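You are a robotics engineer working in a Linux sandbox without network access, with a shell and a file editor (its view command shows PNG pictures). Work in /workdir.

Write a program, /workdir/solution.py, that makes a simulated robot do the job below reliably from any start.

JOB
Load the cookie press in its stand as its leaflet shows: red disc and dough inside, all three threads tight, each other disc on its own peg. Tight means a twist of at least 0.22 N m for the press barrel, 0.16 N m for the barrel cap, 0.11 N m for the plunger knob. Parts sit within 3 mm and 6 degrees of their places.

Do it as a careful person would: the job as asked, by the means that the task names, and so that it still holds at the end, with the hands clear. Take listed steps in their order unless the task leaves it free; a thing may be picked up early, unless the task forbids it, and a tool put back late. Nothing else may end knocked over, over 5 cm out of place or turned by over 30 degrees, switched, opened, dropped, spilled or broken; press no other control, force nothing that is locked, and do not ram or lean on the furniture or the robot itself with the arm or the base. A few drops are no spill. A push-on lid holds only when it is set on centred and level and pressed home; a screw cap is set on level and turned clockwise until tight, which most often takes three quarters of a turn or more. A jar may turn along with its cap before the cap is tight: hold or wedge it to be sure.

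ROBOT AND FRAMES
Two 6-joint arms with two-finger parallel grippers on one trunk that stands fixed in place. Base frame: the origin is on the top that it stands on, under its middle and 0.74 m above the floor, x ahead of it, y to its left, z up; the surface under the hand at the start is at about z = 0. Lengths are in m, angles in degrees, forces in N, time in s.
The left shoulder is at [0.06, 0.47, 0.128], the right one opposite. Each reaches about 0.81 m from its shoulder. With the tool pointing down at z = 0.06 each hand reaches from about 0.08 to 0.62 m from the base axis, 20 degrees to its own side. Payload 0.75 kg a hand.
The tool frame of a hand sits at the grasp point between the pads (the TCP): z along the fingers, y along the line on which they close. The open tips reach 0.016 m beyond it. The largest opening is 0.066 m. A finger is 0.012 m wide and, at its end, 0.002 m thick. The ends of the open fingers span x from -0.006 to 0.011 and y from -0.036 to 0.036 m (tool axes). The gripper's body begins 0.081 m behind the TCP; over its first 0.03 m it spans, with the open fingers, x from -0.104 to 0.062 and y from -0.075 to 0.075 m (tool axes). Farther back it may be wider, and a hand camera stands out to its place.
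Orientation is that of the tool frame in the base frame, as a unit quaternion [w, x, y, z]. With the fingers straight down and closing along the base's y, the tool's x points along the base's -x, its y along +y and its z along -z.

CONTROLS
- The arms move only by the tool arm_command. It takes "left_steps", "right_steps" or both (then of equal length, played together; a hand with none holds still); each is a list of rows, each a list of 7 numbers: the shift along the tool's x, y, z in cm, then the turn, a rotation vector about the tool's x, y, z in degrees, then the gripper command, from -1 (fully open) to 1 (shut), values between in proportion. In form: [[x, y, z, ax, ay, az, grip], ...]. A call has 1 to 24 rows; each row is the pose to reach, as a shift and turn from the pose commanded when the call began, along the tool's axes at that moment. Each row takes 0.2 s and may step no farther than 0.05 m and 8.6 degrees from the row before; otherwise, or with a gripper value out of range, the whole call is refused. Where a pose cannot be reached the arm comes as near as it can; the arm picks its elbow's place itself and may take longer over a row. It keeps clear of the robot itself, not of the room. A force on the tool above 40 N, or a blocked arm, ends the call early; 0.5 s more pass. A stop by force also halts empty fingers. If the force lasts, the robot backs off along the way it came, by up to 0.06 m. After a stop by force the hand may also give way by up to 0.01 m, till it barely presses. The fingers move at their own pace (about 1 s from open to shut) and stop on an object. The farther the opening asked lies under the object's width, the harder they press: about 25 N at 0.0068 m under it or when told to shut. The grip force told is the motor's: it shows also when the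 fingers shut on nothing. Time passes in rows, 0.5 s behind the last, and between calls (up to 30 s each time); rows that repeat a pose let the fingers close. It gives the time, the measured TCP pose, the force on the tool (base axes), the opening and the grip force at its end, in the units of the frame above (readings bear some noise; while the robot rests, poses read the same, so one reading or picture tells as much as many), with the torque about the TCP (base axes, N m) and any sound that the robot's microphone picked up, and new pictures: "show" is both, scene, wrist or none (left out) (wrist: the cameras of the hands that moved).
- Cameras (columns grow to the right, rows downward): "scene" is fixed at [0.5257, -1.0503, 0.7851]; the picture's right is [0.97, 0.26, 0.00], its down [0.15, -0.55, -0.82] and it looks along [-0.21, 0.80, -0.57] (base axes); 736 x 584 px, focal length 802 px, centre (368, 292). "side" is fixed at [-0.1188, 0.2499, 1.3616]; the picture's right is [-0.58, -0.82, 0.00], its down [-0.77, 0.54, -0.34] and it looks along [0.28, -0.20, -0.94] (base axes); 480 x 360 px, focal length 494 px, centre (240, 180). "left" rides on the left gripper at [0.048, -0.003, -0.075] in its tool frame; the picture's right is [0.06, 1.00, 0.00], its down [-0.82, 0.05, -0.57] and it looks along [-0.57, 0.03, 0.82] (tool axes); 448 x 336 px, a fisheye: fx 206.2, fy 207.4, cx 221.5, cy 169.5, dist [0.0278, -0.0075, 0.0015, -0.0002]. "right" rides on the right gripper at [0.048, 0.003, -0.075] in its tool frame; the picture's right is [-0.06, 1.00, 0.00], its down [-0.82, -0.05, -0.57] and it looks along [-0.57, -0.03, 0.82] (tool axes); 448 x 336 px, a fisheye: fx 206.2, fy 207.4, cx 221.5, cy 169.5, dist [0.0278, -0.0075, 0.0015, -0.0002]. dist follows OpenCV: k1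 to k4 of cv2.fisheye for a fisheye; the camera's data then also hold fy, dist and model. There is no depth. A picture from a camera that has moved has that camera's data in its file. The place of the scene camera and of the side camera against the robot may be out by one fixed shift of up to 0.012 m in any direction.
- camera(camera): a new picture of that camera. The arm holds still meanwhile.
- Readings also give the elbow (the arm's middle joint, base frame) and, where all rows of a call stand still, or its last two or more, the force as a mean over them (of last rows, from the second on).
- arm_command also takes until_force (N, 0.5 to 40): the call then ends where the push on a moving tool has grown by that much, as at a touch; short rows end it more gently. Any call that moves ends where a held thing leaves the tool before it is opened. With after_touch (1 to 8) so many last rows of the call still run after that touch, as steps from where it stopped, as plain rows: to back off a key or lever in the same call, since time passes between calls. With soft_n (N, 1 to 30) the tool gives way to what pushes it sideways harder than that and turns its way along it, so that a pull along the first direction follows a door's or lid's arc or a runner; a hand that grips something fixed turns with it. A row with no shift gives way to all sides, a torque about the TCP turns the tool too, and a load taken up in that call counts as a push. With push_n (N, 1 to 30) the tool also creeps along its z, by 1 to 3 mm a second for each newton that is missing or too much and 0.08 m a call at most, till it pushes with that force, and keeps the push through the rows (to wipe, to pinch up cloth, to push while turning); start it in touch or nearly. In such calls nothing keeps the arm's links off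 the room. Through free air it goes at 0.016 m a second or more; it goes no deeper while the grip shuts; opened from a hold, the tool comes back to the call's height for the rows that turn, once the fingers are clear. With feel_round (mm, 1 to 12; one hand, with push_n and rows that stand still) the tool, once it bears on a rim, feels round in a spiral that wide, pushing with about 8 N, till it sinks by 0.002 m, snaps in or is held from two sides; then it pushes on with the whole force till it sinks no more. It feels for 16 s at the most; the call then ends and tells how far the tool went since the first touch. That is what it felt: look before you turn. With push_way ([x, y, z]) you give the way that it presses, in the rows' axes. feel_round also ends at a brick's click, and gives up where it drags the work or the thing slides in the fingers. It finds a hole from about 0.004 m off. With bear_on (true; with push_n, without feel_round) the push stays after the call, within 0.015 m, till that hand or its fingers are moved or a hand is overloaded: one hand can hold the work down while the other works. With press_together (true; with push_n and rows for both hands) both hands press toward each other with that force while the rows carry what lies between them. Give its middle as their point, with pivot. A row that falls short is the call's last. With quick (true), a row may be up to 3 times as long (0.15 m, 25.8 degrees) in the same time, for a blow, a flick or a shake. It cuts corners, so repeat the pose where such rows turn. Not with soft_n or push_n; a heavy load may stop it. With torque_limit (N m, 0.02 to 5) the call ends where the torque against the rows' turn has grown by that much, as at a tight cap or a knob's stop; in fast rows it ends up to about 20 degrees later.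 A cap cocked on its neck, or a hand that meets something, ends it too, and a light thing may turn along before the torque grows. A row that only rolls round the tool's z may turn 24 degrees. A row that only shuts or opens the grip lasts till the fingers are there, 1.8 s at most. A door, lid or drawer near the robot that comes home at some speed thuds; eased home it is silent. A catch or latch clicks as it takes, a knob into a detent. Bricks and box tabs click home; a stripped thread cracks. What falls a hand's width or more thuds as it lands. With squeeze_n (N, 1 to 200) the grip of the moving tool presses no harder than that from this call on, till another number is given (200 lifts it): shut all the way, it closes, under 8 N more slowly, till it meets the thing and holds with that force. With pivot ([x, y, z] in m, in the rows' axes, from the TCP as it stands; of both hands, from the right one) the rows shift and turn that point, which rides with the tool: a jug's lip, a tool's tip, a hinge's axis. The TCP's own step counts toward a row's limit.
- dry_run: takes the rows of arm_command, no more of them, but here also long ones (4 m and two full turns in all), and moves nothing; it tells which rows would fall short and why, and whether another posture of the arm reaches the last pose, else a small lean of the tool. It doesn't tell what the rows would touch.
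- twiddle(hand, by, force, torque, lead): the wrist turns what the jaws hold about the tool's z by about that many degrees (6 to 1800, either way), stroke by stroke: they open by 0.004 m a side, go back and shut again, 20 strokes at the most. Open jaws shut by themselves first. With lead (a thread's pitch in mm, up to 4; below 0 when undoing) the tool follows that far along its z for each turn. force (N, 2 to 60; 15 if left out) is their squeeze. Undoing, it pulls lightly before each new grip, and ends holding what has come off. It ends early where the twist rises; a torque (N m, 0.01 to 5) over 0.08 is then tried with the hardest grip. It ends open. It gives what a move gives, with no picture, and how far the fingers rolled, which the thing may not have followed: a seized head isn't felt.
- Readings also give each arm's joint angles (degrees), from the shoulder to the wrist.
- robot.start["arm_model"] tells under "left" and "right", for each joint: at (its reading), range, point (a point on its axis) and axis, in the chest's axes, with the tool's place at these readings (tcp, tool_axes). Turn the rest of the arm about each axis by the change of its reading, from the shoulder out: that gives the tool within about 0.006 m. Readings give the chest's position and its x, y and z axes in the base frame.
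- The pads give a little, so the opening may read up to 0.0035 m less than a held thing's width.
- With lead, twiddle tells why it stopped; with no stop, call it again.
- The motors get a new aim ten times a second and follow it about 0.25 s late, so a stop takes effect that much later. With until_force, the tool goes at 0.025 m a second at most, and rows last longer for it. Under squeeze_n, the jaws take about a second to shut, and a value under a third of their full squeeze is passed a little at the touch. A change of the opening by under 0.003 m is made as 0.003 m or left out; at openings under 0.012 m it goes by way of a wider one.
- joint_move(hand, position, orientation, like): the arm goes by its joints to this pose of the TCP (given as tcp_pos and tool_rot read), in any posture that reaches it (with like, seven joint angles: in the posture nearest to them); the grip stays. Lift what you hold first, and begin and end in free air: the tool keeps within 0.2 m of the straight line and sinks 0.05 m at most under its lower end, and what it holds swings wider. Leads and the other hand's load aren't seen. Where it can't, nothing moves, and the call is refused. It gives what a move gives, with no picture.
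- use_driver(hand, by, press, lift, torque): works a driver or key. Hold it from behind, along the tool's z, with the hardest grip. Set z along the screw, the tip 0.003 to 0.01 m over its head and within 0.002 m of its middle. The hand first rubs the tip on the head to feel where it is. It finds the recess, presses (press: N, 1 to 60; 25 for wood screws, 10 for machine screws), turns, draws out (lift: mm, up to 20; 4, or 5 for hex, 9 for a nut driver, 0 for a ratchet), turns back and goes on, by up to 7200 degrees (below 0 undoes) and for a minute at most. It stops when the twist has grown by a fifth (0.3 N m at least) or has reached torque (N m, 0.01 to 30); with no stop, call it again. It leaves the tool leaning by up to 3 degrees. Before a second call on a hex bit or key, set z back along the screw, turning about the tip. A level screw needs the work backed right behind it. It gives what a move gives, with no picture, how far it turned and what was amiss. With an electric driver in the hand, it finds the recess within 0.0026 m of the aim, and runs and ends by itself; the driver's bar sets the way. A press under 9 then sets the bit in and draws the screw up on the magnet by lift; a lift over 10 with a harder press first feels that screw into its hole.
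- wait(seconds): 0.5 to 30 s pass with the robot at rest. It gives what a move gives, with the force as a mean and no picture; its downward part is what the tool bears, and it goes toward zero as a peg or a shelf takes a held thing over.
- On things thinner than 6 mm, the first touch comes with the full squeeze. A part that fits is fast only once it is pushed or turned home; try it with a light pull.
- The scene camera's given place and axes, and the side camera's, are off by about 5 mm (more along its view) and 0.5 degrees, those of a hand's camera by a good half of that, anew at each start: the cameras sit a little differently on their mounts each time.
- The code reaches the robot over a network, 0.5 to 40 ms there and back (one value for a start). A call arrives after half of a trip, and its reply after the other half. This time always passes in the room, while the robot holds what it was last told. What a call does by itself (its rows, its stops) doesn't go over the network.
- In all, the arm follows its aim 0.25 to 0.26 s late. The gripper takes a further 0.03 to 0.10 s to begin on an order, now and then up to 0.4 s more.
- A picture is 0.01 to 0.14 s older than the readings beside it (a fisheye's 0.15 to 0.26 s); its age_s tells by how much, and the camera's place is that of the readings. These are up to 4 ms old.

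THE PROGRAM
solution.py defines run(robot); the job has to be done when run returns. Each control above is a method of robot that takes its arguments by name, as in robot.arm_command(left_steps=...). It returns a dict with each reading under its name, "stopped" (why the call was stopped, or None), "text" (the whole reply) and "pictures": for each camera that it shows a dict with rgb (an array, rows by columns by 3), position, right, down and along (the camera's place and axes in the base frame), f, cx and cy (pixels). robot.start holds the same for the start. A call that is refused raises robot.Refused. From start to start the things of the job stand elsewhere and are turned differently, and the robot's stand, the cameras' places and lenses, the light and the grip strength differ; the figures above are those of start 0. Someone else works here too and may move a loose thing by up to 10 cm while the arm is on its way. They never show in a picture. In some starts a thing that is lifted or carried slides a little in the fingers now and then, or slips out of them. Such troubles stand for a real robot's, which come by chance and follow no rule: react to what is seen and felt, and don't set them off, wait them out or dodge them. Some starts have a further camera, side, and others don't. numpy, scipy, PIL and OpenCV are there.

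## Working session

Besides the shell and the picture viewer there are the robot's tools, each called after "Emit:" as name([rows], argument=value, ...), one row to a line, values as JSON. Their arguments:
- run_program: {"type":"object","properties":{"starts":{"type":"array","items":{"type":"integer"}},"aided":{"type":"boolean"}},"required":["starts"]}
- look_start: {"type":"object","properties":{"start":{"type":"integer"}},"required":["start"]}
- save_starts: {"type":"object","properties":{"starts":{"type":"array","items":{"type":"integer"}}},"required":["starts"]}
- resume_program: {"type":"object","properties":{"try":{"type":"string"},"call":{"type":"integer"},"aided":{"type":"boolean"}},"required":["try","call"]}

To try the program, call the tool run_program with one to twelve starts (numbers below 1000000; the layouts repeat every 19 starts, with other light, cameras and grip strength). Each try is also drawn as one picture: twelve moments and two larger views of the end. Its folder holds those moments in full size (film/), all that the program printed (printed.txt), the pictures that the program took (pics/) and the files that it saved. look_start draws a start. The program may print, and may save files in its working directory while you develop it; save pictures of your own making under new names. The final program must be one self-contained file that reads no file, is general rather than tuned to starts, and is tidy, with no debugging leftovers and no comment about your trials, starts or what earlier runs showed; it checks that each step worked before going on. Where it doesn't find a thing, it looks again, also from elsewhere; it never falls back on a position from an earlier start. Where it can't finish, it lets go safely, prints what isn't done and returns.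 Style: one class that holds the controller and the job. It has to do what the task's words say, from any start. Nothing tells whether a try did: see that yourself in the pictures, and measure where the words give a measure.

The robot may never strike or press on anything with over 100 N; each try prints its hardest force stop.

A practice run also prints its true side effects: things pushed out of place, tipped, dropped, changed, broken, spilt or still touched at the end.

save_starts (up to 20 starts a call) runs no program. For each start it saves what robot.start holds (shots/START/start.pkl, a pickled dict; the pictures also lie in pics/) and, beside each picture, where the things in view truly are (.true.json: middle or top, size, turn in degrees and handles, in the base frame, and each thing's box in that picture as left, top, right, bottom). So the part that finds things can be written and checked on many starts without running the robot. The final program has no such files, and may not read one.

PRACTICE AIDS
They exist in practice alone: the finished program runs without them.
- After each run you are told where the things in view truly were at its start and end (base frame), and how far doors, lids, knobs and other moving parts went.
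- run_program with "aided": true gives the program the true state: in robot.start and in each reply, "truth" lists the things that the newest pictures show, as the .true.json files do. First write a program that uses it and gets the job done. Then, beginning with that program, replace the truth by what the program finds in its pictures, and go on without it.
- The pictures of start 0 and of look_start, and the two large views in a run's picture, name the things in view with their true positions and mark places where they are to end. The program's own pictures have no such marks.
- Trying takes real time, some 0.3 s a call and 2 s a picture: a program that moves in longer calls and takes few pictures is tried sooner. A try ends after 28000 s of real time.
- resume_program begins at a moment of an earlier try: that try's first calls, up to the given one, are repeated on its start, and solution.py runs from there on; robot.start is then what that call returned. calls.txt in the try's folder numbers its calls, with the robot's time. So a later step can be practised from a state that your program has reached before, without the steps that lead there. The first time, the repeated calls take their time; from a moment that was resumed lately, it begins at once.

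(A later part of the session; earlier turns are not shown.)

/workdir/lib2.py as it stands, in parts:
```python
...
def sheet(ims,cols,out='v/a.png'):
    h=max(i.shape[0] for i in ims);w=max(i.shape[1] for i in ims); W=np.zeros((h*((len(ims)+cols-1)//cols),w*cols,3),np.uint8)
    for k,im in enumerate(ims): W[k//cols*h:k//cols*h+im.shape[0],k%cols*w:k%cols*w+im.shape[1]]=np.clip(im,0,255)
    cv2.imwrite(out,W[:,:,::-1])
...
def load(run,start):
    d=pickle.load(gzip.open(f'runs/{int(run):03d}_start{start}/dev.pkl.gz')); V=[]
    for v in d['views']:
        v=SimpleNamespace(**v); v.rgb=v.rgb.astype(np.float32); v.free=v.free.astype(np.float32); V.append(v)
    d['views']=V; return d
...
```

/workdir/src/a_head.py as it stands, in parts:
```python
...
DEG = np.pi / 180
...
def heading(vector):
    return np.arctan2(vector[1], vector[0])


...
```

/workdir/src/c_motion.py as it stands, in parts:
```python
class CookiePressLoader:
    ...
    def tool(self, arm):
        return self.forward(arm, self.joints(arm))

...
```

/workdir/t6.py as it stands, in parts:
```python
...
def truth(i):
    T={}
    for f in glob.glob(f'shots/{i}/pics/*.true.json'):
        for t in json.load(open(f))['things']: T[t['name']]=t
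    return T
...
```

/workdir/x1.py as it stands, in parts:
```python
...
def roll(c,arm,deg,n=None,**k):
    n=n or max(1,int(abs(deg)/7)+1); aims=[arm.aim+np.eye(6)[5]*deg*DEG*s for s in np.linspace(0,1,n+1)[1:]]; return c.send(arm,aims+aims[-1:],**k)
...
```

```bash
cd /workdir && grep -v "sight cap\|stand True" runs/053_start0/printed.txt | cut -c1-170 | head -120
```

```text
  TRUTH ring [-0.4  0.1] z22 t0 y-95 | red [-0.9 -1.2] z25 t0 y-82 | barrel [-0.4  0.1] z31 t0 y-91 | dough [-0.  -0.8] z31 t0 y96 | plunger [-0.4  0.1] z91 t0 y44 | cap 
 plan knob 0.61 left lean 20
   [615] sight knob 0.81/54 0.81/54 err [-1.7  0.8 -0.5] tilt 0.0
   [618] sight knob 0.97/55 0.97/55 err [-1.6  0.8 -0.6] tilt 0.0
   [624] held knob 0.98/41 0.98/41 change [ 1.3  0.4 -0.7] 0.5 err [-2.3  1.7  0.2] foot 58.7 tilt 0.6 0 F [0.8, 0.2, -1.4]
   [629] rod 0.51/12 [-0.1 -0.3  0. ] err [-1.6  0.7 -0.3]
   [635] held knob 1.00/40 1.00/40 change [ 0.1 -0.5 -0.5] 0.3 err [-1.9  1.6 -0.1] foot 193.4 tilt 0.2 1 F [2.2, -6.4, 2.2]
   [635] moved? False 0.97/52 [-0.3 -0.4  0.7]
   [635] rod 1.00/12 [-0.3 -0.1 -0. ] err [-1.9  0.6 -0.3]
   [643] held knob 0.98/43 0.98/43 change [0.  0.4 0.4] 0.7 err [-1.9  1.7 -0.1] foot 176.4 tilt 0.4 0 F [2.7, -5.8, 0.4]
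   [647] rod 0.92/12 [ 1.   0.3 -0. ] err [ -1.9   0.9 -15.3]
   [650] rod 0.83/12 [-1.5 -0.5 -0. ] err [ -2.4   1.3 -14.3]
   [657] sight knob 1.00/58 1.00/58 err [-1.9  1.2 -0.7] tilt 0.8
   [657] seated? knob True [-0.2  0.  -1.2]
  TRUTH ring [-0.4  0.1] z22 t0 y-95 | red [-0.9 -1.2] z25 t0 y-81 | barrel [-0.4  0.1] z31 t0 y-91 | dough [-0.4  0.1] z31 t0 y97 | plunger [-0.9  1. ] z91 t0 y44 | cap 
== checkpoint knob call 658 t=829.4
 plan screw knob 1.58 right lean 0 stroke 320 holder [-69.  22. 113.   0. -40.   0.] lean 85
   [688] stroke 320 False push 0  TRUTH knob [-0.9  1. ] z176 t0 y-63 | plunger [-0.9  1. ] z91 t0 y43
   [704] stroke 320 False push 0  TRUTH knob [0.  1.4] z175 t0 y-23 | plunger [0.  1.4] z91 t0 y43
   [718] stroke 320 False push 0  TRUTH knob [0.5 2.7] z173 t0 y17 | plunger [0.5 2.7] z91 t0 y42
   [732] stroke 320 False push 0  TRUTH knob [0.5 2.7] z172 t0 y57 | plunger [0.5 2.7] z91 t0 y41
   [747] stroke 320 False push 0  TRUTH knob [0.  1.4] z171 t0 y98 | plunger [0.  1.4] z91 t0 y40
   [762] stroke 320 False push 0  TRUTH knob [0.5 2.7] z170 t0 y138 | plunger [0.5 2.7] z91 t0 y39
   [785] stroke 320 False push 11  TRUTH knob [-0.4  2.3] z169 t0 y-177 | plunger [-0.4  2.3] z91 t0 y-37
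   [805 arm_command t=1096.8] stopped in row 13 (right hand): the torque grew by the amount asked; the commanded pose is now the measured one
   [807] stroke 77 True push 14  TRUTH knob [-0.9  1. ] z169 t0 y111 | plunger [-0.9  1. ] z91 t0 y-102
   [827 arm_command t=1124.6] stopped in row 10 (right hand): the torque grew by the amount asked; the commanded pose is now the measured one
   [829] stroke 55 True push 14  TRUTH knob [-0.9  1. ] z169 t0 y62 | plunger [-0.9  1. ] z91 t0 y-152
   [848 arm_command t=1151.3] stopped in row 10 (right hand): the torque grew by the amount asked; the commanded pose is now the measured one
   [850] stroke 58 True push 15  TRUTH knob [-1.4 -0.3] z169 t0 y5 | plunger [-1.4 -0.3] z91 t0 y151
   [873] stroke 320 False push 15  TRUTH knob [-0.4  0.1] z169 t0 y51 | plunger [-0.4  0.1] z91 t0 y-162
   [893 arm_command t=1223.9] stopped in row 19 (right hand): the torque grew by the amount asked; the commanded pose is now the measured one
   [895] stroke 124 True push 18  TRUTH knob [-0.  -0.8] z169 t0 y-68 | plunger [-0.  -0.8] z91 t0 y79
   [915 arm_command t=1251.5] stopped in row 10 (right hand): the torque grew by the amount asked; the commanded pose is now the measured one
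   [917] stroke 57 True push 18  TRUTH knob [-0.  -0.8] z169 t0 y-119 | plunger [-0.  -0.8] z91 t0 y27
   [938 arm_command t=1283.2] stopped in row 17 (right hand): the torque grew by the amount asked; the commanded pose is now the measured one
   [940] stroke 97 True push 18  TRUTH knob [-0.  -0.8] z169 t0 y147 | plunger [-0.  -0.8] z91 t0 y-67
   [963] stroke 320 False push 18  TRUTH knob [-0.4  0.1] z169 t0 y-170 | plunger [-0.4  0.1] z91 t0 y-24
   [983 arm_command t=1351.0] stopped in row 6 (right hand): the torque grew by the amount asked; the commanded pose is now the measured one
   [985] stroke 23 True push 18  TRUTH knob [-0.  -0.8] z169 t0 y167 | plunger [-0.  -0.8] z91 t0 y-46
   [1005 arm_command t=1380.1] stopped in row 15 (right hand): the torque grew by the amount asked; the commanded pose is now the measured one
   [1007] stroke 94 True push 18  TRUTH knob [-0.  -0.8] z169 t0 y76 | plunger [-0.  -0.8] z91 t0 y-137
   [1027 arm_command t=1407.3] stopped in row 9 (right hand): the torque grew by the amount asked; the commanded pose is now the measured one
   [1029] stroke 54 True push 18  TRUTH knob [-0.  -0.8] z169 t0 y24 | plunger [-0.  -0.8] z91 t0 y171
   [1049 arm_command t=1438.6] stopped in row 19 (right hand): the torque grew by the amount asked; the commanded pose is now the measured one
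   [1051] stroke 117 True push 18  TRUTH knob [-0.  -0.8] z169 t0 y-85 | plunger [-0.  -0.8] z91 t0 y62
Trying again: the knob part does not come tight.
 plan screw knob 2.01 right lean 0 stroke 200 holder [-69.  22. 113.   0. -40.   0.] lean 85
   [1088] stroke 199 False push 0  TRUTH knob [0.5 0.5] z169 t0 y74 | plunger [0.5 0.5] z91 t0 y-139
   [1102] stroke 199 False push 0  TRUTH knob [ 0.4 -1.7] z169 t0 y-125 | plunger [ 0.4 -1.7] z91 t0 y21
   [1114 arm_command t=1558.8] stopped in row 23 (right hand): the torque grew by the amount asked; the commanded pose is now the measured one
   [1116] stroke 150 True push 0  TRUTH knob [ 1.3 -1.3] z169 t0 y86 | plunger [ 1.3 -1.3] z91 t0 y-128
   [1134 arm_command t=1584.4] stopped in row 5 (right hand): the torque grew by the amount asked; the commanded pose is now the measured one
   [1136] stroke 30 True push 9  TRUTH knob [ 1.3 -1.3] z169 t0 y59 | plunger [ 1.3 -1.3] z91 t0 y-154
  TRUTH ring [ 1.3 -1.3] z22 t0 y-107 | red [ 0.8 -2.6] z25 t0 y-94 | barrel [ 1.3 -1.3] z31 t0 y-103 | dough [ 0.9 -0.4] z31 t0 y-10 | plunger [ 1.3 -1.3] z91 t0 y-154 |
== checkpoint knob_tight call 1143 t=1595.9
 plan blue 1.53 right lean 0
   [1152] sight blue 1.00/61 1.00/61 err [-1.9  1.2 -0.1] tilt 0.0
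   [1155] sight blue 1.00/65 1.00/65 err [-1.7  1.1 -0.3] tilt 0.0
   [1163] held blue 1.00/50 1.00/50 change [ 0.8 -0.8  0.8] 0.6 err [-1.2  0.9 -1.2] foot 64.8 tilt 0.4 0 F [0.5, 0.4, -2.4]
   [1174] held blue 1.00/53 1.00/53 change [0.3 1.  0.3] 1.2 err [-1.   0.4 -1. ] foot 67.0 tilt 1.3 0 F [0.0, 0.2, -0.8]
   [1174] moved? False 0.88/65 [ 0.1 -0.  -0.2]
   [1180] held blue 0.98/52 0.98/52 change [-0.1  0.1 -0.4] 0.9 err [-1.9  0.5 -0.8] foot 42.2 tilt 1.0 1 F [-0.8, -0.1, 1.5]
   [1188] sight blue 1.00/68 1.00/68 err [-1.5  2.1 -1.9] tilt 1.4
   [1188] seated? blue True [-0.6 -0.4 -0.6]
  TRUTH ring [ 1.3 -1.3] z22 t0 y-107 | red [ 0.8 -2.6] z25 t0 y-94 | barrel [ 1.3 -1.3] z31 t0 y-103 | dough [ 0.9 -0.4] z31 t0 y-10 | plunger [ 1.3 -1.3] z91 t0 y-154 |
== checkpoint blue call 1189 t=1656.3
 plan green 1.18 right lean 0
   [1198] sight green 1.00/61 1.00/61 err [-1.6  0.9 -0.1] tilt 0.0
   [1201] sight green 1.00/61 1.00/61 err [-1.6  0.6 -0.2] tilt 0.0
   [1211] held green 0.98/52 0.98/52 change [ 1.1 -0.9  0.3] 1.5 err [-1.6  0.4 -0.2] foot 65.8 tilt 1.4 0 F [0.9, -0.5, -1.7]
   [1222] held green 1.00/50 1.00/50 change [0.6 0.4 0.3] 0.6 err [-1.9  0.9 -1.1] foot 65.9 tilt 0.4 2 F [-0.2, 0.7, 0.3]
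   [1222] moved? False 0.94/58 [-0.4  0.1 -0. ]
   [1228] held green 1.00/51 1.00/51 change [ 0.1  0.5 -0.4] 1.6 err [-1.6  1.4 -0.5] foot 43.5 tilt 1.8 1 F [0.1, 0.6, 0.1]
   [1237] sight green 1.00/68 1.00/68 err [-0.7  1.9 -0.9] tilt 3.6
   [1237] seated? green True [0.2 2.  0.6]
  TRUTH ring [ 1.3 -1.3] z22 t0 y-107 | red [ 0.8 -2.6] z25 t0 y-94 | barrel [ 1.3 -1.3] z31 t0 y-103 | dough [ 0.9 -0.4] z31 t0 y-10 | plunger [ 1.3 -1.3] z91 t0 y-154 |
== checkpoint green call 1238 t=1717.7
 plan yellow 0.22 right lean 0
   [1247] sight yellow 0.14/61 1.00/61 err [-1.3  1.1 -0.1] tilt 0.0
   [1250] sight yellow 1.00/61 1.00/61 err [-1.6  1.1 -0.2] tilt 0.0
   [1253] sight yellow 1.00/65 1.00/65 err [-1.3  1.  -0.4] tilt 0.0
   [1259] held yellow 1.00/49 1.00/49 change [-0.1 -0.6  0.3] 1.7 err [-1.6  0.9 -0.7] foot 64.3 tilt 1.6 0 F [0.7, -0.4, -1.7]
   [1268] held yellow 1.00/52 1.00/52 change [ 1.2  0.6 -0.1] 1.0 err [-1.8  1.4 -0.8] foot 65.2 tilt 0.9 2 F [0.1, 0.0, 0.5]
   [1268] moved? False 1.00/37 [-0.2  0.1 -0.5]
   [1272] held yellow 1.00/51 1.00/51 change [ 0.   0.  -0.5] 1.4 err [-1.7  1.5 -0.6] foot 43.4 tilt 1.5 1 F [0.4, 1.3, 1.8]
   [1281] sight yellow 1.00/70 1.00/70 err [-0.7  2.  -2.5] tilt 0.7
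   [1281] seated? yellow True [ 0.7  1.1 -1.2]
  TRUTH ring [ 1.3 -1.3] z22 t0 y-107 | red [ 0.8 -2.6] z25 t0 y-94 | barrel [ 1.3 -1.3] z31 t0 y-103 | dough [ 0.9 -0.4] z31 t0 y-10 | plunger [ 1.3 -1.3] z91 t0 y-154 |
== checkpoint yellow call 1282 t=1769.2
real 1672.0266001224518
```

View /workdir/runs/053_start0/film.png

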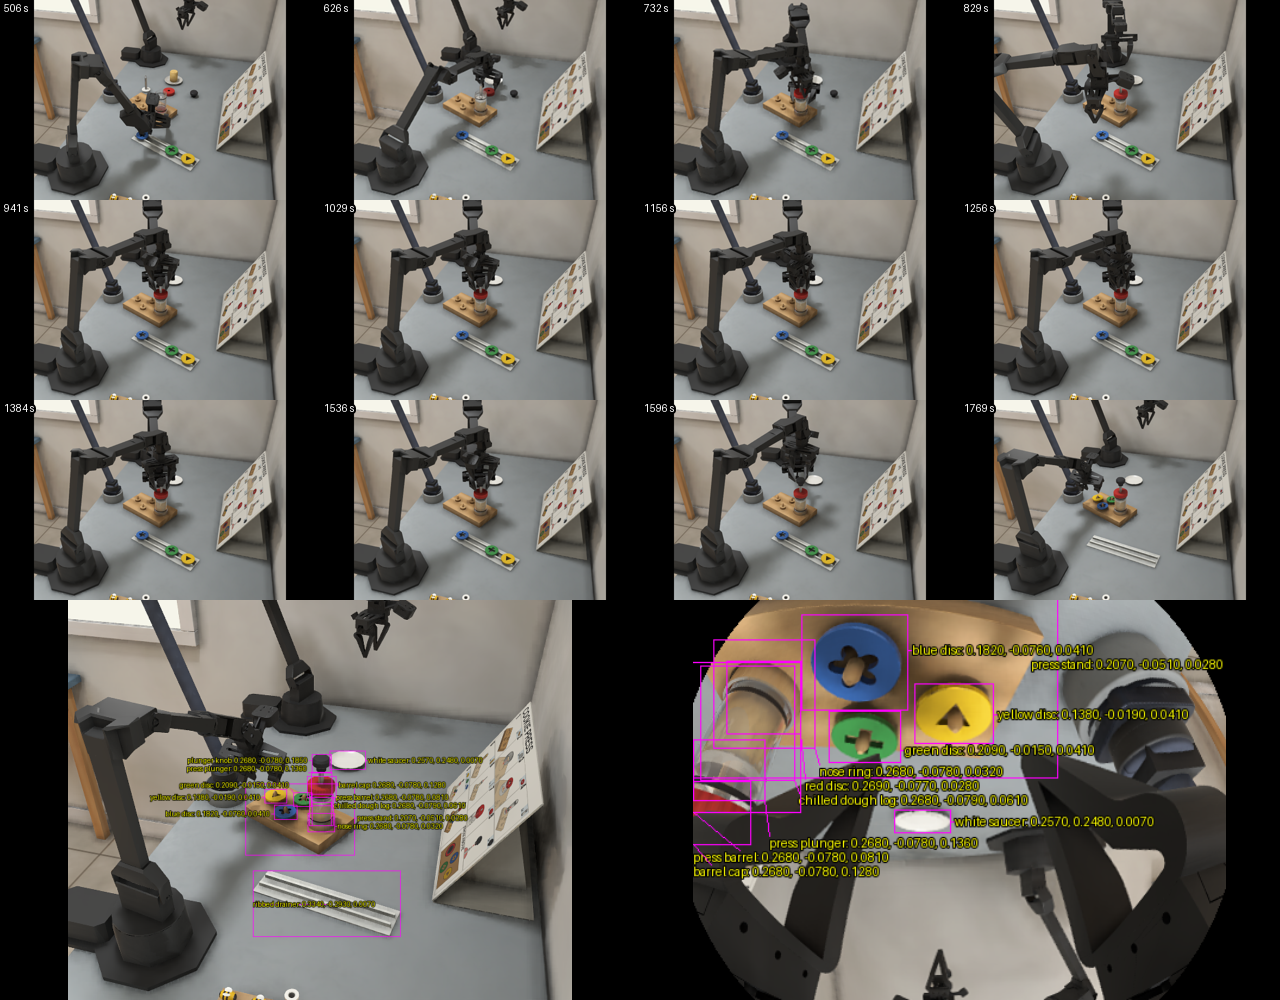

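```bash
cd /workdir && cat > t33.py <<'E'
from lib2 import *
d=load(53,0); L=d['log']
for i,(n,name,k,r) in enumerate(L):
    if k.get('torque_limit'):
        p=L[i-1][3]; 
        print(n,len(k['right_steps']),'Mz',r['right_wrist_torque'][2],'before',p['right_wrist_torque'][2],'holder',r['left_wrist_torque'][2],'Fz',p['right_wrist_force'][2],r['right_wrist_force'][2],'z',p['right_tcp_pos'][2],r['right_tcp_pos'][2],'gap',r['left_finger_gap'],'stop' if r['stopped'] else '')
last=None
for v in d['views']:
    t=v.truth.get('ribbed drainer')
    if t and (t['centre'],t['yaw'])!=last: last=(t['centre'],t['yaw']); print(v.n,last)
E
python3 t33.py
```

```text
685 24 Mz 0.02 before -0.01 holder -0.05 Fz -0.3 0.8 z 0.2074 0.2062 gap 0.0111 
686 23 Mz -0.02 before 0.02 holder -0.03 Fz 0.8 -0.5 z 0.2062 0.2053 gap 0.0111 
701 24 Mz 0.02 before -0.01 holder -0.01 Fz 1.6 -0.5 z 0.2057 0.2055 gap 0.0109 
702 23 Mz 0.02 before 0.02 holder -0.02 Fz -0.5 0.2 z 0.2055 0.2049 gap 0.0109 
715 24 Mz 0.03 before 0.03 holder 0.01 Fz 0.7 -0.3 z 0.205 0.2035 gap 0.0109 
716 23 Mz 0.04 before 0.03 holder -0.05 Fz -0.3 -0.1 z 0.2035 0.2026 gap 0.0109 
729 24 Mz 0.0 before -0.03 holder -0.04 Fz 0.4 7.7 z 0.2058 0.2034 gap 0.0109 
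730 23 Mz 0.05 before 0.0 holder -0.02 Fz 7.7 -0.3 z 0.2034 0.2038 gap 0.0109 
744 24 Mz 0.01 before 0.03 holder -0.03 Fz 0.6 2.5 z 0.2026 0.2011 gap 0.0109 
745 23 Mz 0.05 before 0.01 holder -0.04 Fz 2.5 0.9 z 0.2011 0.201 gap 0.0109 
759 24 Mz 0.04 before -0.01 holder -0.01 Fz 0.6 0.7 z 0.2012 0.2006 gap 0.0109 
760 23 Mz 0.01 before 0.04 holder 0.0 Fz 0.7 0.3 z 0.2006 0.2002 gap 0.0109 
782 24 Mz 0.04 before -0.02 holder -0.04 Fz 5.2 6.5 z 0.1968 0.1893 gap 0.0111 
783 23 Mz 0.13 before 0.04 holder -0.05 Fz 6.5 0.7 z 0.1893 0.1887 gap 0.0109 
805 24 Mz -0.09 before -0.04 holder 0.04 Fz 12.0 4.5 z 0.1972 0.1921 gap 0.0109 stop
827 24 Mz -0.11 before -0.02 holder 0.05 Fz 10.0 3.7 z 0.1964 0.1904 gap 0.0112 stop
848 24 Mz -0.06 before 0.0 holder 0.05 Fz 15.8 6.0 z 0.1944 0.1894 gap 0.0109 stop
870 24 Mz 0.12 before 0.04 holder -0.06 Fz 10.5 10.5 z 0.1991 0.189 gap 0.0112 
871 23 Mz 0.01 before 0.12 holder -0.04 Fz 10.5 3.3 z 0.189 0.1866 gap 0.0109 
893 24 Mz -0.09 before 0.0 holder 0.13 Fz 12.0 1.4 z 0.1978 0.1865 gap 0.0109 stop
915 24 Mz -0.11 before -0.04 holder 0.08 Fz 11.0 2.5 z 0.1982 0.1927 gap 0.0111 stop
938 24 Mz -0.1 before 0.01 holder 0.08 Fz 10.8 2.6 z 0.1965 0.1897 gap 0.0109 stop
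960 24 Mz 0.16 before 0.02 holder -0.11 Fz 11.1 7.2 z 0.197 0.1891 gap 0.0112 
961 24 Mz 0.05 before 0.16 holder -0.03 Fz 7.2 3.8 z 0.1891 0.1871 gap 0.0111 
983 24 Mz -0.11 before -0.01 holder 0.09 Fz 10.3 0.4 z 0.197 0.1935 gap 0.0109 stop
1005 24 Mz -0.15 before 0.02 holder 0.06 Fz 11.0 5.6 z 0.1981 0.1912 gap 0.0109 stop
1027 24 Mz -0.15 before 0.03 holder 0.07 Fz 13.5 3.4 z 0.1977 0.1921 gap 0.0111 stop
1049 24 Mz -0.1 before 0.01 holder 0.05 Fz 12.4 1.2 z 0.1971 0.1868 gap 0.0109 stop
1085 24 Mz 0.03 before -0.06 holder -0.09 Fz 0.2 -0.8 z 0.2077 0.2068 gap 0.0108 
1086 6 Mz 0.12 before 0.03 holder -0.04 Fz -0.8 0.6 z 0.2068 0.2073 gap 0.0089 
1099 24 Mz 0.11 before 0.0 holder -0.05 Fz 0.4 -0.2 z 0.2065 0.2054 gap 0.0109 
1100 6 Mz 0.08 before 0.11 holder -0.06 Fz -0.2 0.8 z 0.2054 0.2054 gap 0.0109 
1114 24 Mz -0.11 before 0.0 holder 0.07 Fz 0.4 3.7 z 0.2052 0.2034 gap 0.0085 stop
1134 24 Mz -0.12 before 0.0 holder 0.09 Fz 5.4 3.4 z 0.2021 0.2003 gap 0.0083 stop
615 ([0.337, -0.283, 0.007], -112.0)
1163 ([0.34, -0.284, 0.007], -112.0)
1211 ([0.334, -0.293, 0.007], -99.0)
```

```bash
cd /workdir && cat > t33.py <<'E'
from lib2 import *
d=load(53,0); L=d['log']
for i,(n,name,k,r) in enumerate(L):
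    if 1155<n<1161 or 1201<n<1209 or 1253<n<1258:
        R=Rotation.from_quat(np.roll(r['right_tool_rot'],-1)).as_matrix()
        print(n,name,len(k.get('right_steps',[])),r['right_tcp_pos'],'F',r['right_wrist_force'],'gap',r['right_finger_gap'],'y-heading',round(heading(R[:,1])/DEG))
V={v.n:v for v in d['views']}
for n in (1155,1201,1253): 
    v=V[n]; r=[l for l in L if l[0]==n][0][3]; print(n,'calibrated - read',(v.tool[:3,3]-r['right_tcp_pos'])*1e3)
sheet([np.rot90(V[n].rgb,2) for n in (1155,1201,1211)],3)
E
python3 t33.py
```

```text
1156 arm_command 6 [0.2378, -0.2382, 0.0406] F [0.8, -0.6, 1.5] gap 0.066 y-heading 151
1157 arm_command 6 [0.2367, -0.2369, 0.042] F [0.4, 0.6, 1.7] gap 0.066 y-heading 151
1158 arm_command 5 [0.2367, -0.2356, 0.0283] F [-2.5, -1.4, 13.6] gap 0.0658 y-heading 150
1159 arm_command 2 [0.2363, -0.2358, 0.0257] F [-1.1, 0.6, 1.4] gap 0.066 y-heading 151
1160 arm_command 4 [0.2344, -0.2356, 0.0245] F [-0.4, -0.4, 5.8] gap 0.0503 y-heading 151
1202 arm_command 6 [0.3792, -0.2971, 0.0411] F [-0.4, -0.3, 0.7] gap 0.066 y-heading 120
1203 arm_command 6 [0.377, -0.2951, 0.0405] F [-0.2, 0.6, 1.1] gap 0.066 y-heading 120
1204 arm_command 6 [0.3798, -0.2958, 0.0412] F [0.7, -0.3, 0.9] gap 0.066 y-heading 121
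1205 arm_command 6 [0.3781, -0.2966, 0.0415] F [0.6, -0.1, 0.8] gap 0.066 y-heading 120
1206 arm_command 4 [0.3781, -0.2955, 0.0287] F [-0.9, -1.5, 9.4] gap 0.066 y-heading 120
1207 arm_command 2 [0.3779, -0.2955, 0.025] F [-0.2, 1.3, 2.0] gap 0.066 y-heading 120
1208 arm_command 4 [0.3782, -0.2963, 0.0245] F [-1.4, -1.0, 6.6] gap 0.0508 y-heading 120
1254 arm_command 6 [0.4482, -0.3095, 0.0405] F [-0.5, 0.6, 1.3] gap 0.0657 y-heading 106
1255 arm_command 4 [0.448, -0.3095, 0.0268] F [0.0, -0.1, 1.4] gap 0.0657 y-heading 105
1256 arm_command 4 [0.4477, -0.3089, 0.0253] F [-0.4, -0.9, 2.7] gap 0.0508 y-heading 105
1257 arm_command 7 [0.4483, -0.3092, 0.0769] F [0.0, -0.5, -1.0] gap 0.0508 y-heading 105Traceback (most recent call last):
  File "/workdir/t33.py", line 9, in <module>
    v=V[n]; r=[l for l in L if l[0]==n][0][3]; print(n,'calibrated - read',(v.tool[:3,3]-r['right_tcp_pos'])*1e3)
                                                                                         ~^^^^^^^^^^^^^^^^^
KeyError: 'right_tcp_pos'
```

View /workdir/v/a.png

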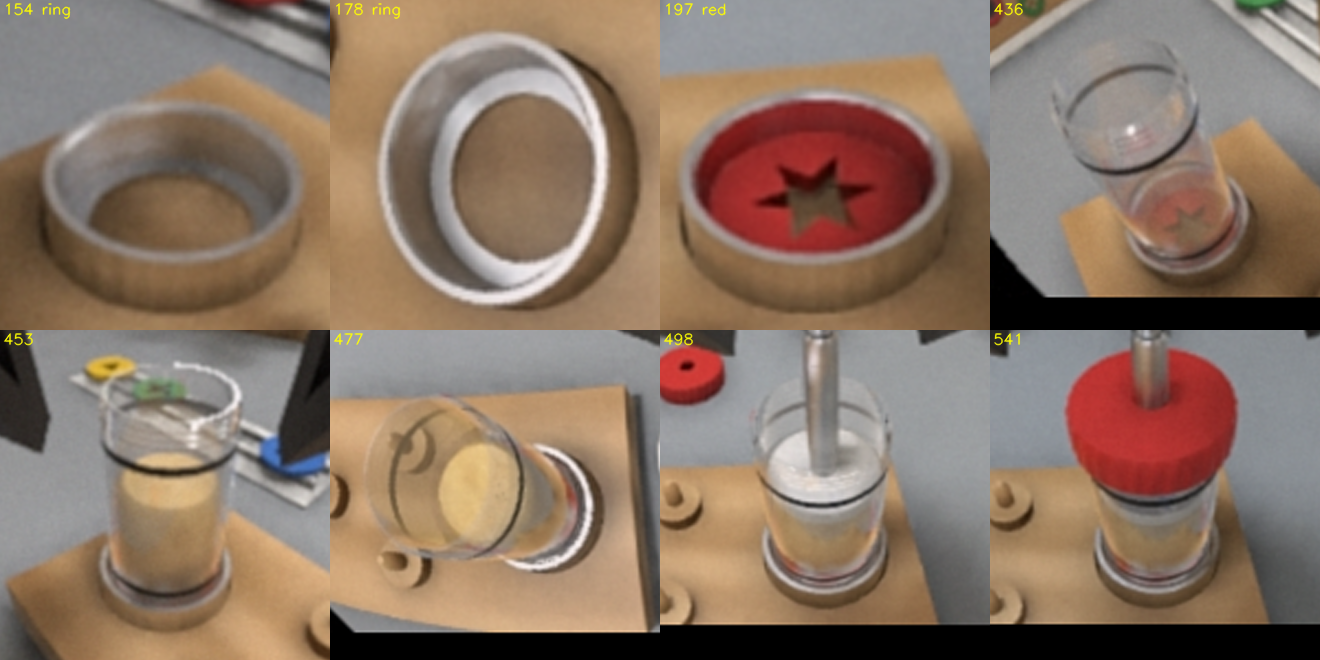

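```bash
cd /workdir && ls && wc -l src/*.py && cat build.py && cat src/a_head.py
```

```text
build.py
core.py
devbase.py
dv.py
e1.py
e2.py
e3.py
e4.py
e5.py
e6.py
ed.py
ef.py
lib0.py
lib1.py
lib2.py
mont.py
pics
runs
shots
solution.py
src
start0
t1.py
t10.py
t11.py
t12.py
t13.py
t14.py
t15.py
t16.py
t17.py
t18.py
t19.py
t2.py
t20.py
t21.py
t22.py
t23.py
t24.py
t25.py
t26.py
t27.py
t28.py
t29.py
t3.py
t30.py
t31.py
t32.py
t33.py
t4.py
t5.py
t6.py
t7.py
t8.py
t9.py
v
x1.py
x2.py
  199 src/a_head.py
  266 src/b_vision.py
   51 src/b_vision2.py
  350 src/c_motion.py
  144 src/d_see.py
  140 src/d_see2.py
   20 src/e_hands.py
  269 src/e_hands2.py
  129 src/f_screw.py
   46 src/g_job.py
 1614 total
import sys,glob
parts=sorted(glob.glob('src/[a-y]_*.py'))
s=''.join(open(p).read() for p in parts)
open('core.py','w').write(s)
if len(sys.argv)>1: s+='\n'+open('devbase.py').read()+''.join('\n'+open(f).read() for f in sys.argv[1:])
else: s+=open('src/z_run.py').read()
open('solution.py','w').write(s)
"""Load the cookie press as its leaflet shows.

The leaflet's order is: nose ring into the stand, red disc into the ring, barrel, dough,
plunger, cap, knob, and last the blue, green and yellow discs onto their pegs.

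The arms' readings are some degrees off, so each arm first calibrates itself on the stand,
whose shape is known. Parts are then found and measured with the hand cameras. Lengths are
in metres and angles in radians; poses are 4 x 4 matrices in the base frame.
"""
from contextlib import suppress
from itertools import product
from types import SimpleNamespace

import cv2
import numpy as np
from scipy.optimize import least_squares
from scipy.spatial.transform import Rotation

DEG = np.pi / 180
UP = np.array([0.0, 0.0, 1.0])

# The arm: its six joints among the seven that are read, and its gripper.
JOINTS = [0, 1, 3, 4, 5, 6]
OPENING = 0.066
PAD = np.array([0.004, 0, 0.010])
TURNING_PAD = np.array([0.001, 0, 0.010])
CAMERA = np.array([0.048, 0, -0.075])
LEAST_BEND = 9 * DEG
# How far each joint rests from its aim after a falling and after a rising move: with no load,
# and for each metre of the lever on which the arm's weight acts.
BARE_LAG = np.array([[0.2, 0.2, 0.55, 0.2, 0.3, 0.25], [-0.2, -0.28, -0.03, -0.25, -0.18, -0.25]]) * DEG
LOAD_LAG = np.array([[0, 4.3, 1.7, 3.5, 3.8, 0], [0, 1.5, 0, 3.5, 0.4, 0]]) * DEG
# Spheres (x, y, z, radius) in the tool frame; a finger's y counts from its pad.
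FINGER_SPHERES = np.array([[4, 2, 10, 4], [2, 7, -8, 9], [0, 13, -28, 16], [8, 17, -50, 20], [-14, 17, -55, 18]]) / 1e3
BODY_SPHERES = np.array([[-6, y, -98, 28] for y in (-50, -25, 0, 25, 50)] + [
    [49, 0, -78, 15], [-85, 0, -112, 31], [-48, 0, -125, 25], [0, 0, -145, 40], [0, 0, -195, 40]]) / 1e3
FINGER_OUTLINE = np.array([[9, 0, 15], [-1, 0, 15], [-27, 7, -52], [-32, 8, -75], [-32, 90, -80], [20, 90, -80],
                           [25, 32, -57], [27, 26, -44], [19.5, 25, -37.5]]) / 1e3
MAST_SPHERES = np.array([[0, 0, 20, 55], [0, 0, 70, 45]] + [[-0.3 * z, 0, 90 + z, 28] for z in range(20, 420, 30)]) / 1e3

# The stand, with x from its well to its end peg.
STAND_HALF = np.array([0.115, 0.065])
STAND_TOP = 0.026
WELL_X, WELL_RADIUS, WELL_FLOOR = -0.068, 0.032, 0.022
BOSS_RADIUS, BOSS_TOP, PEG_TOP = 0.014, 0.0365, 0.055
PEGS = {"blue": (0.012, 0.032), "green": (0.012, -0.032), "yellow": (0.076, 0.0)}

# The parts, in the leaflet's order. A part's frame sits in the middle of its foot, with z along
# its axis. The pads take it at `grip`, where it is `width` wide, and part to `opening` to let go.
# Over the table, its foot meets what receives it at `rim`, is let go at `release` and rests at `seat`.
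PARTS = {name: SimpleNamespace(receiver=receiver, **dict(zip(
    ("radius", "height", "grip", "width", "opening", "rim", "release", "seat"), np.array(sizes) / 1e3)))
    for name, receiver, *sizes in (
        ("ring", "stand", 31, 20, 14, 62, 66, 26, 22, 22),
        ("red", "ring", 26, 6, 6, 52, 58, 42, 41, 25),
        ("barrel", "ring", 26.5, 100, 65, 53, 66, 42, 36, 36),
        ("dough", "barrel", 21.5, 60, 52, 41, 56, 131, 91, 31),
        ("plunger", "barrel", 23, 90, 68, 12, 40, 131, 91, 91),
        ("cap", "barrel", 31, 17, 9, 62, 66, 131, 124, 124),
        ("knob", "plunger", 20, 31, 21, 40, 56, 181, 177, 177),
        ("blue", "stand", 26, 6, 4, 52, 58, 55, 36.5, 36.5),
        ("green", "stand", 26, 6, 4, 52, 58, 55, 36.5, 36.5),
        ("yellow", "stand", 26, 6, 4, 52, 58, 55, 36.5, 36.5))}
# The turned parts' outlines, as radius and height in mm from foot to top.
PROFILES = {
    "dough": [(18, 0), (21.2, 2.5), (21.3, 57.5), (18, 60)],
    "plunger": [(23, 0), (23, 7), (5.8, 8), (5.8, 76.5), (3.5, 76.6), (3.5, 88.5)],
    "cap": [(30.4, 0), (30.4, 16), (29.6, 17)],
    "knob": [(10.4, 0), (10.5, 9), (18.4, 14), (19.9, 24), (15.8, 29.8)],
    **{name: [(25.2, 0), (25.9, 1), (25.9, 5), (25.2, 6)] for name in ("red", *PEGS)}}
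SAUCER_FLOOR, DRAINER_TOP = 0.004, 0.013
DOUGH_SQUEEZE = 4
# The cap's foot is at this height when its hole meets the tip of the plunger's rod.
ROD_ENTRY = 0.167

# While one hand turns a part by `grip` till the twist reaches `torque`, the other keeps `base`
# from turning along, at `height` over the table. Tight, the part rests at `seat`.
THREADS = {
    "barrel": SimpleNamespace(grip=0.085, turns=1.5, seat=0.031, torque=0.34, base="ring", height=0.038, leans=(45, 55, 65)),
    "cap": SimpleNamespace(grip=0.009, turns=1.5, seat=0.119, torque=0.26, base="barrel", height=0.085, leans=(70, 78, 85)),
    "knob": SimpleNamespace(grip=0.021, turns=6.0, seat=0.170, torque=0.15, base="plunger", height=0.148, leans=(85, -85))}

# How far a first guess may be off, as three shifts and three turns: for a thing that lies loose,
# one that sits in the stand, one that has just been put there, and one between the pads (tool axes).
LOOSE = (0.005, 0.005, 1e-4, 1e-4, 1e-4, 0.1)
SEATED = (0.003, 0.003, 0.0007, 0.01, 0.01, 1e-4)
JUST_PUT = (0.001, 0.001, 0.004, 0.06, 0.06, 1e-4)
GRIPPED = (0.002, 0.0005, 0.002, 0.01, 0.08, 0.01)

# The leaflet leans away from the robot; its frame sits in the middle of its foot.
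LEAFLET_HALF_WIDTH, LEAFLET_DEPTH, LEAFLET_HEIGHT = 0.21, 0.193, 0.265

# The parts of the table on which things are looked for: least and greatest x and y.
TABLE = np.array([[-0.04, -0.46], [0.66, 0.52]])
LEAFLET_AREA = np.array([[0.33, -0.22], [0.65, 0.22]])
# How far ahead and to either side the arms may go.
ROOM = (0.73, 0.59)


class Trouble(Exception):
    """A step did not go as planned."""


# ---------------------------------------------------------------- geometry

def pose(position=(0, 0, 0), rotation=None):
    result = np.eye(4)
    result[:3, 3] = position
    if rotation is not None:
        result[:3, :3] = rotation
    return result


def turn(vector):
    """Rotation matrix of a rotation vector."""
    return cv2.Rodrigues(np.asarray(vector, float))[0]


def turn_y(angle):
    c, s = np.cos(angle), np.sin(angle)
    return np.array([[c, 0, s], [0, 1, 0], [-s, 0, c]])


def turn_z(angle):
    c, s = np.cos(angle), np.sin(angle)
    return np.array([[c, -s, 0], [s, c, 0], [0, 0, 1]])


def nudge(x):
    """Pose of a shift x[:3] and a rotation vector x[3:]."""
    return pose(x[:3], turn(x[3:]))


def as_nudge(frame):
    return np.r_[frame[:3, 3], Rotation.from_matrix(frame[:3, :3]).as_rotvec()]


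def inverse(frame):
    return pose(-frame[:3, :3].T @ frame[:3, 3], frame[:3, :3].T)


def apply(frame, points):
    return np.asarray(points) @ frame[:3, :3].T + frame[:3, 3]


def shifted(frame, shift):
    return pose(frame[:3, 3] + shift, frame[:3, :3])


def heading(vector):
    return np.arctan2(vector[1], vector[0])


def length(vector):
    return np.linalg.norm(vector, axis=-1)


def wrapped(angle):
    return (angle + np.pi) % (2 * np.pi) - np.pi


def pointing(yaw, pitch=0.0):
    """Tool axes with the fingers down, leaning by `pitch` toward the heading `yaw`."""
    return turn_z(yaw) @ turn_y(np.pi - pitch)


def grasp_frame(height, lean, pad=PAD):
    """A part's frame in the tool frame, when the pads hold it at `height` and lean from its axis."""
    axes = pointing(0, lean)
    return inverse(pose(height * UP - axes @ pad, axes))


def on_table(x, y, yaw=0.0, z=0.0):
    return pose((x, y, z), turn_z(yaw))


def about(point, vector):
    """The motion that turns everything about a point by a rotation vector."""
    return pose(point, turn(vector)) @ pose(-point)


def middle(name, frame):
    return apply(frame, PARTS[name].height / 2 * UP)


def tilt(frame):
    return np.arccos(np.clip(frame[2, 2], -1, 1))


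END_FOR_END = pose(PARTS["barrel"].height * UP, turn_y(np.pi))


def resting_poses(name):
    """The ways in which a loose part may rest over the origin, each with the headings that differ."""
    part = PARTS[name]
    if name == "barrel":
        return [(pose((-part.height / 2, 0, part.radius), turn_y(np.pi / 2)), np.arange(0, 180, 7.5) * DEG)]
    heights = (SAUCER_FLOOR, 0) if name == "dough" else (DRAINER_TOP, 0) if name == "red" or name in PEGS else (0,)
    return [(pose(z * UP), (0,)) for z in heights]
```

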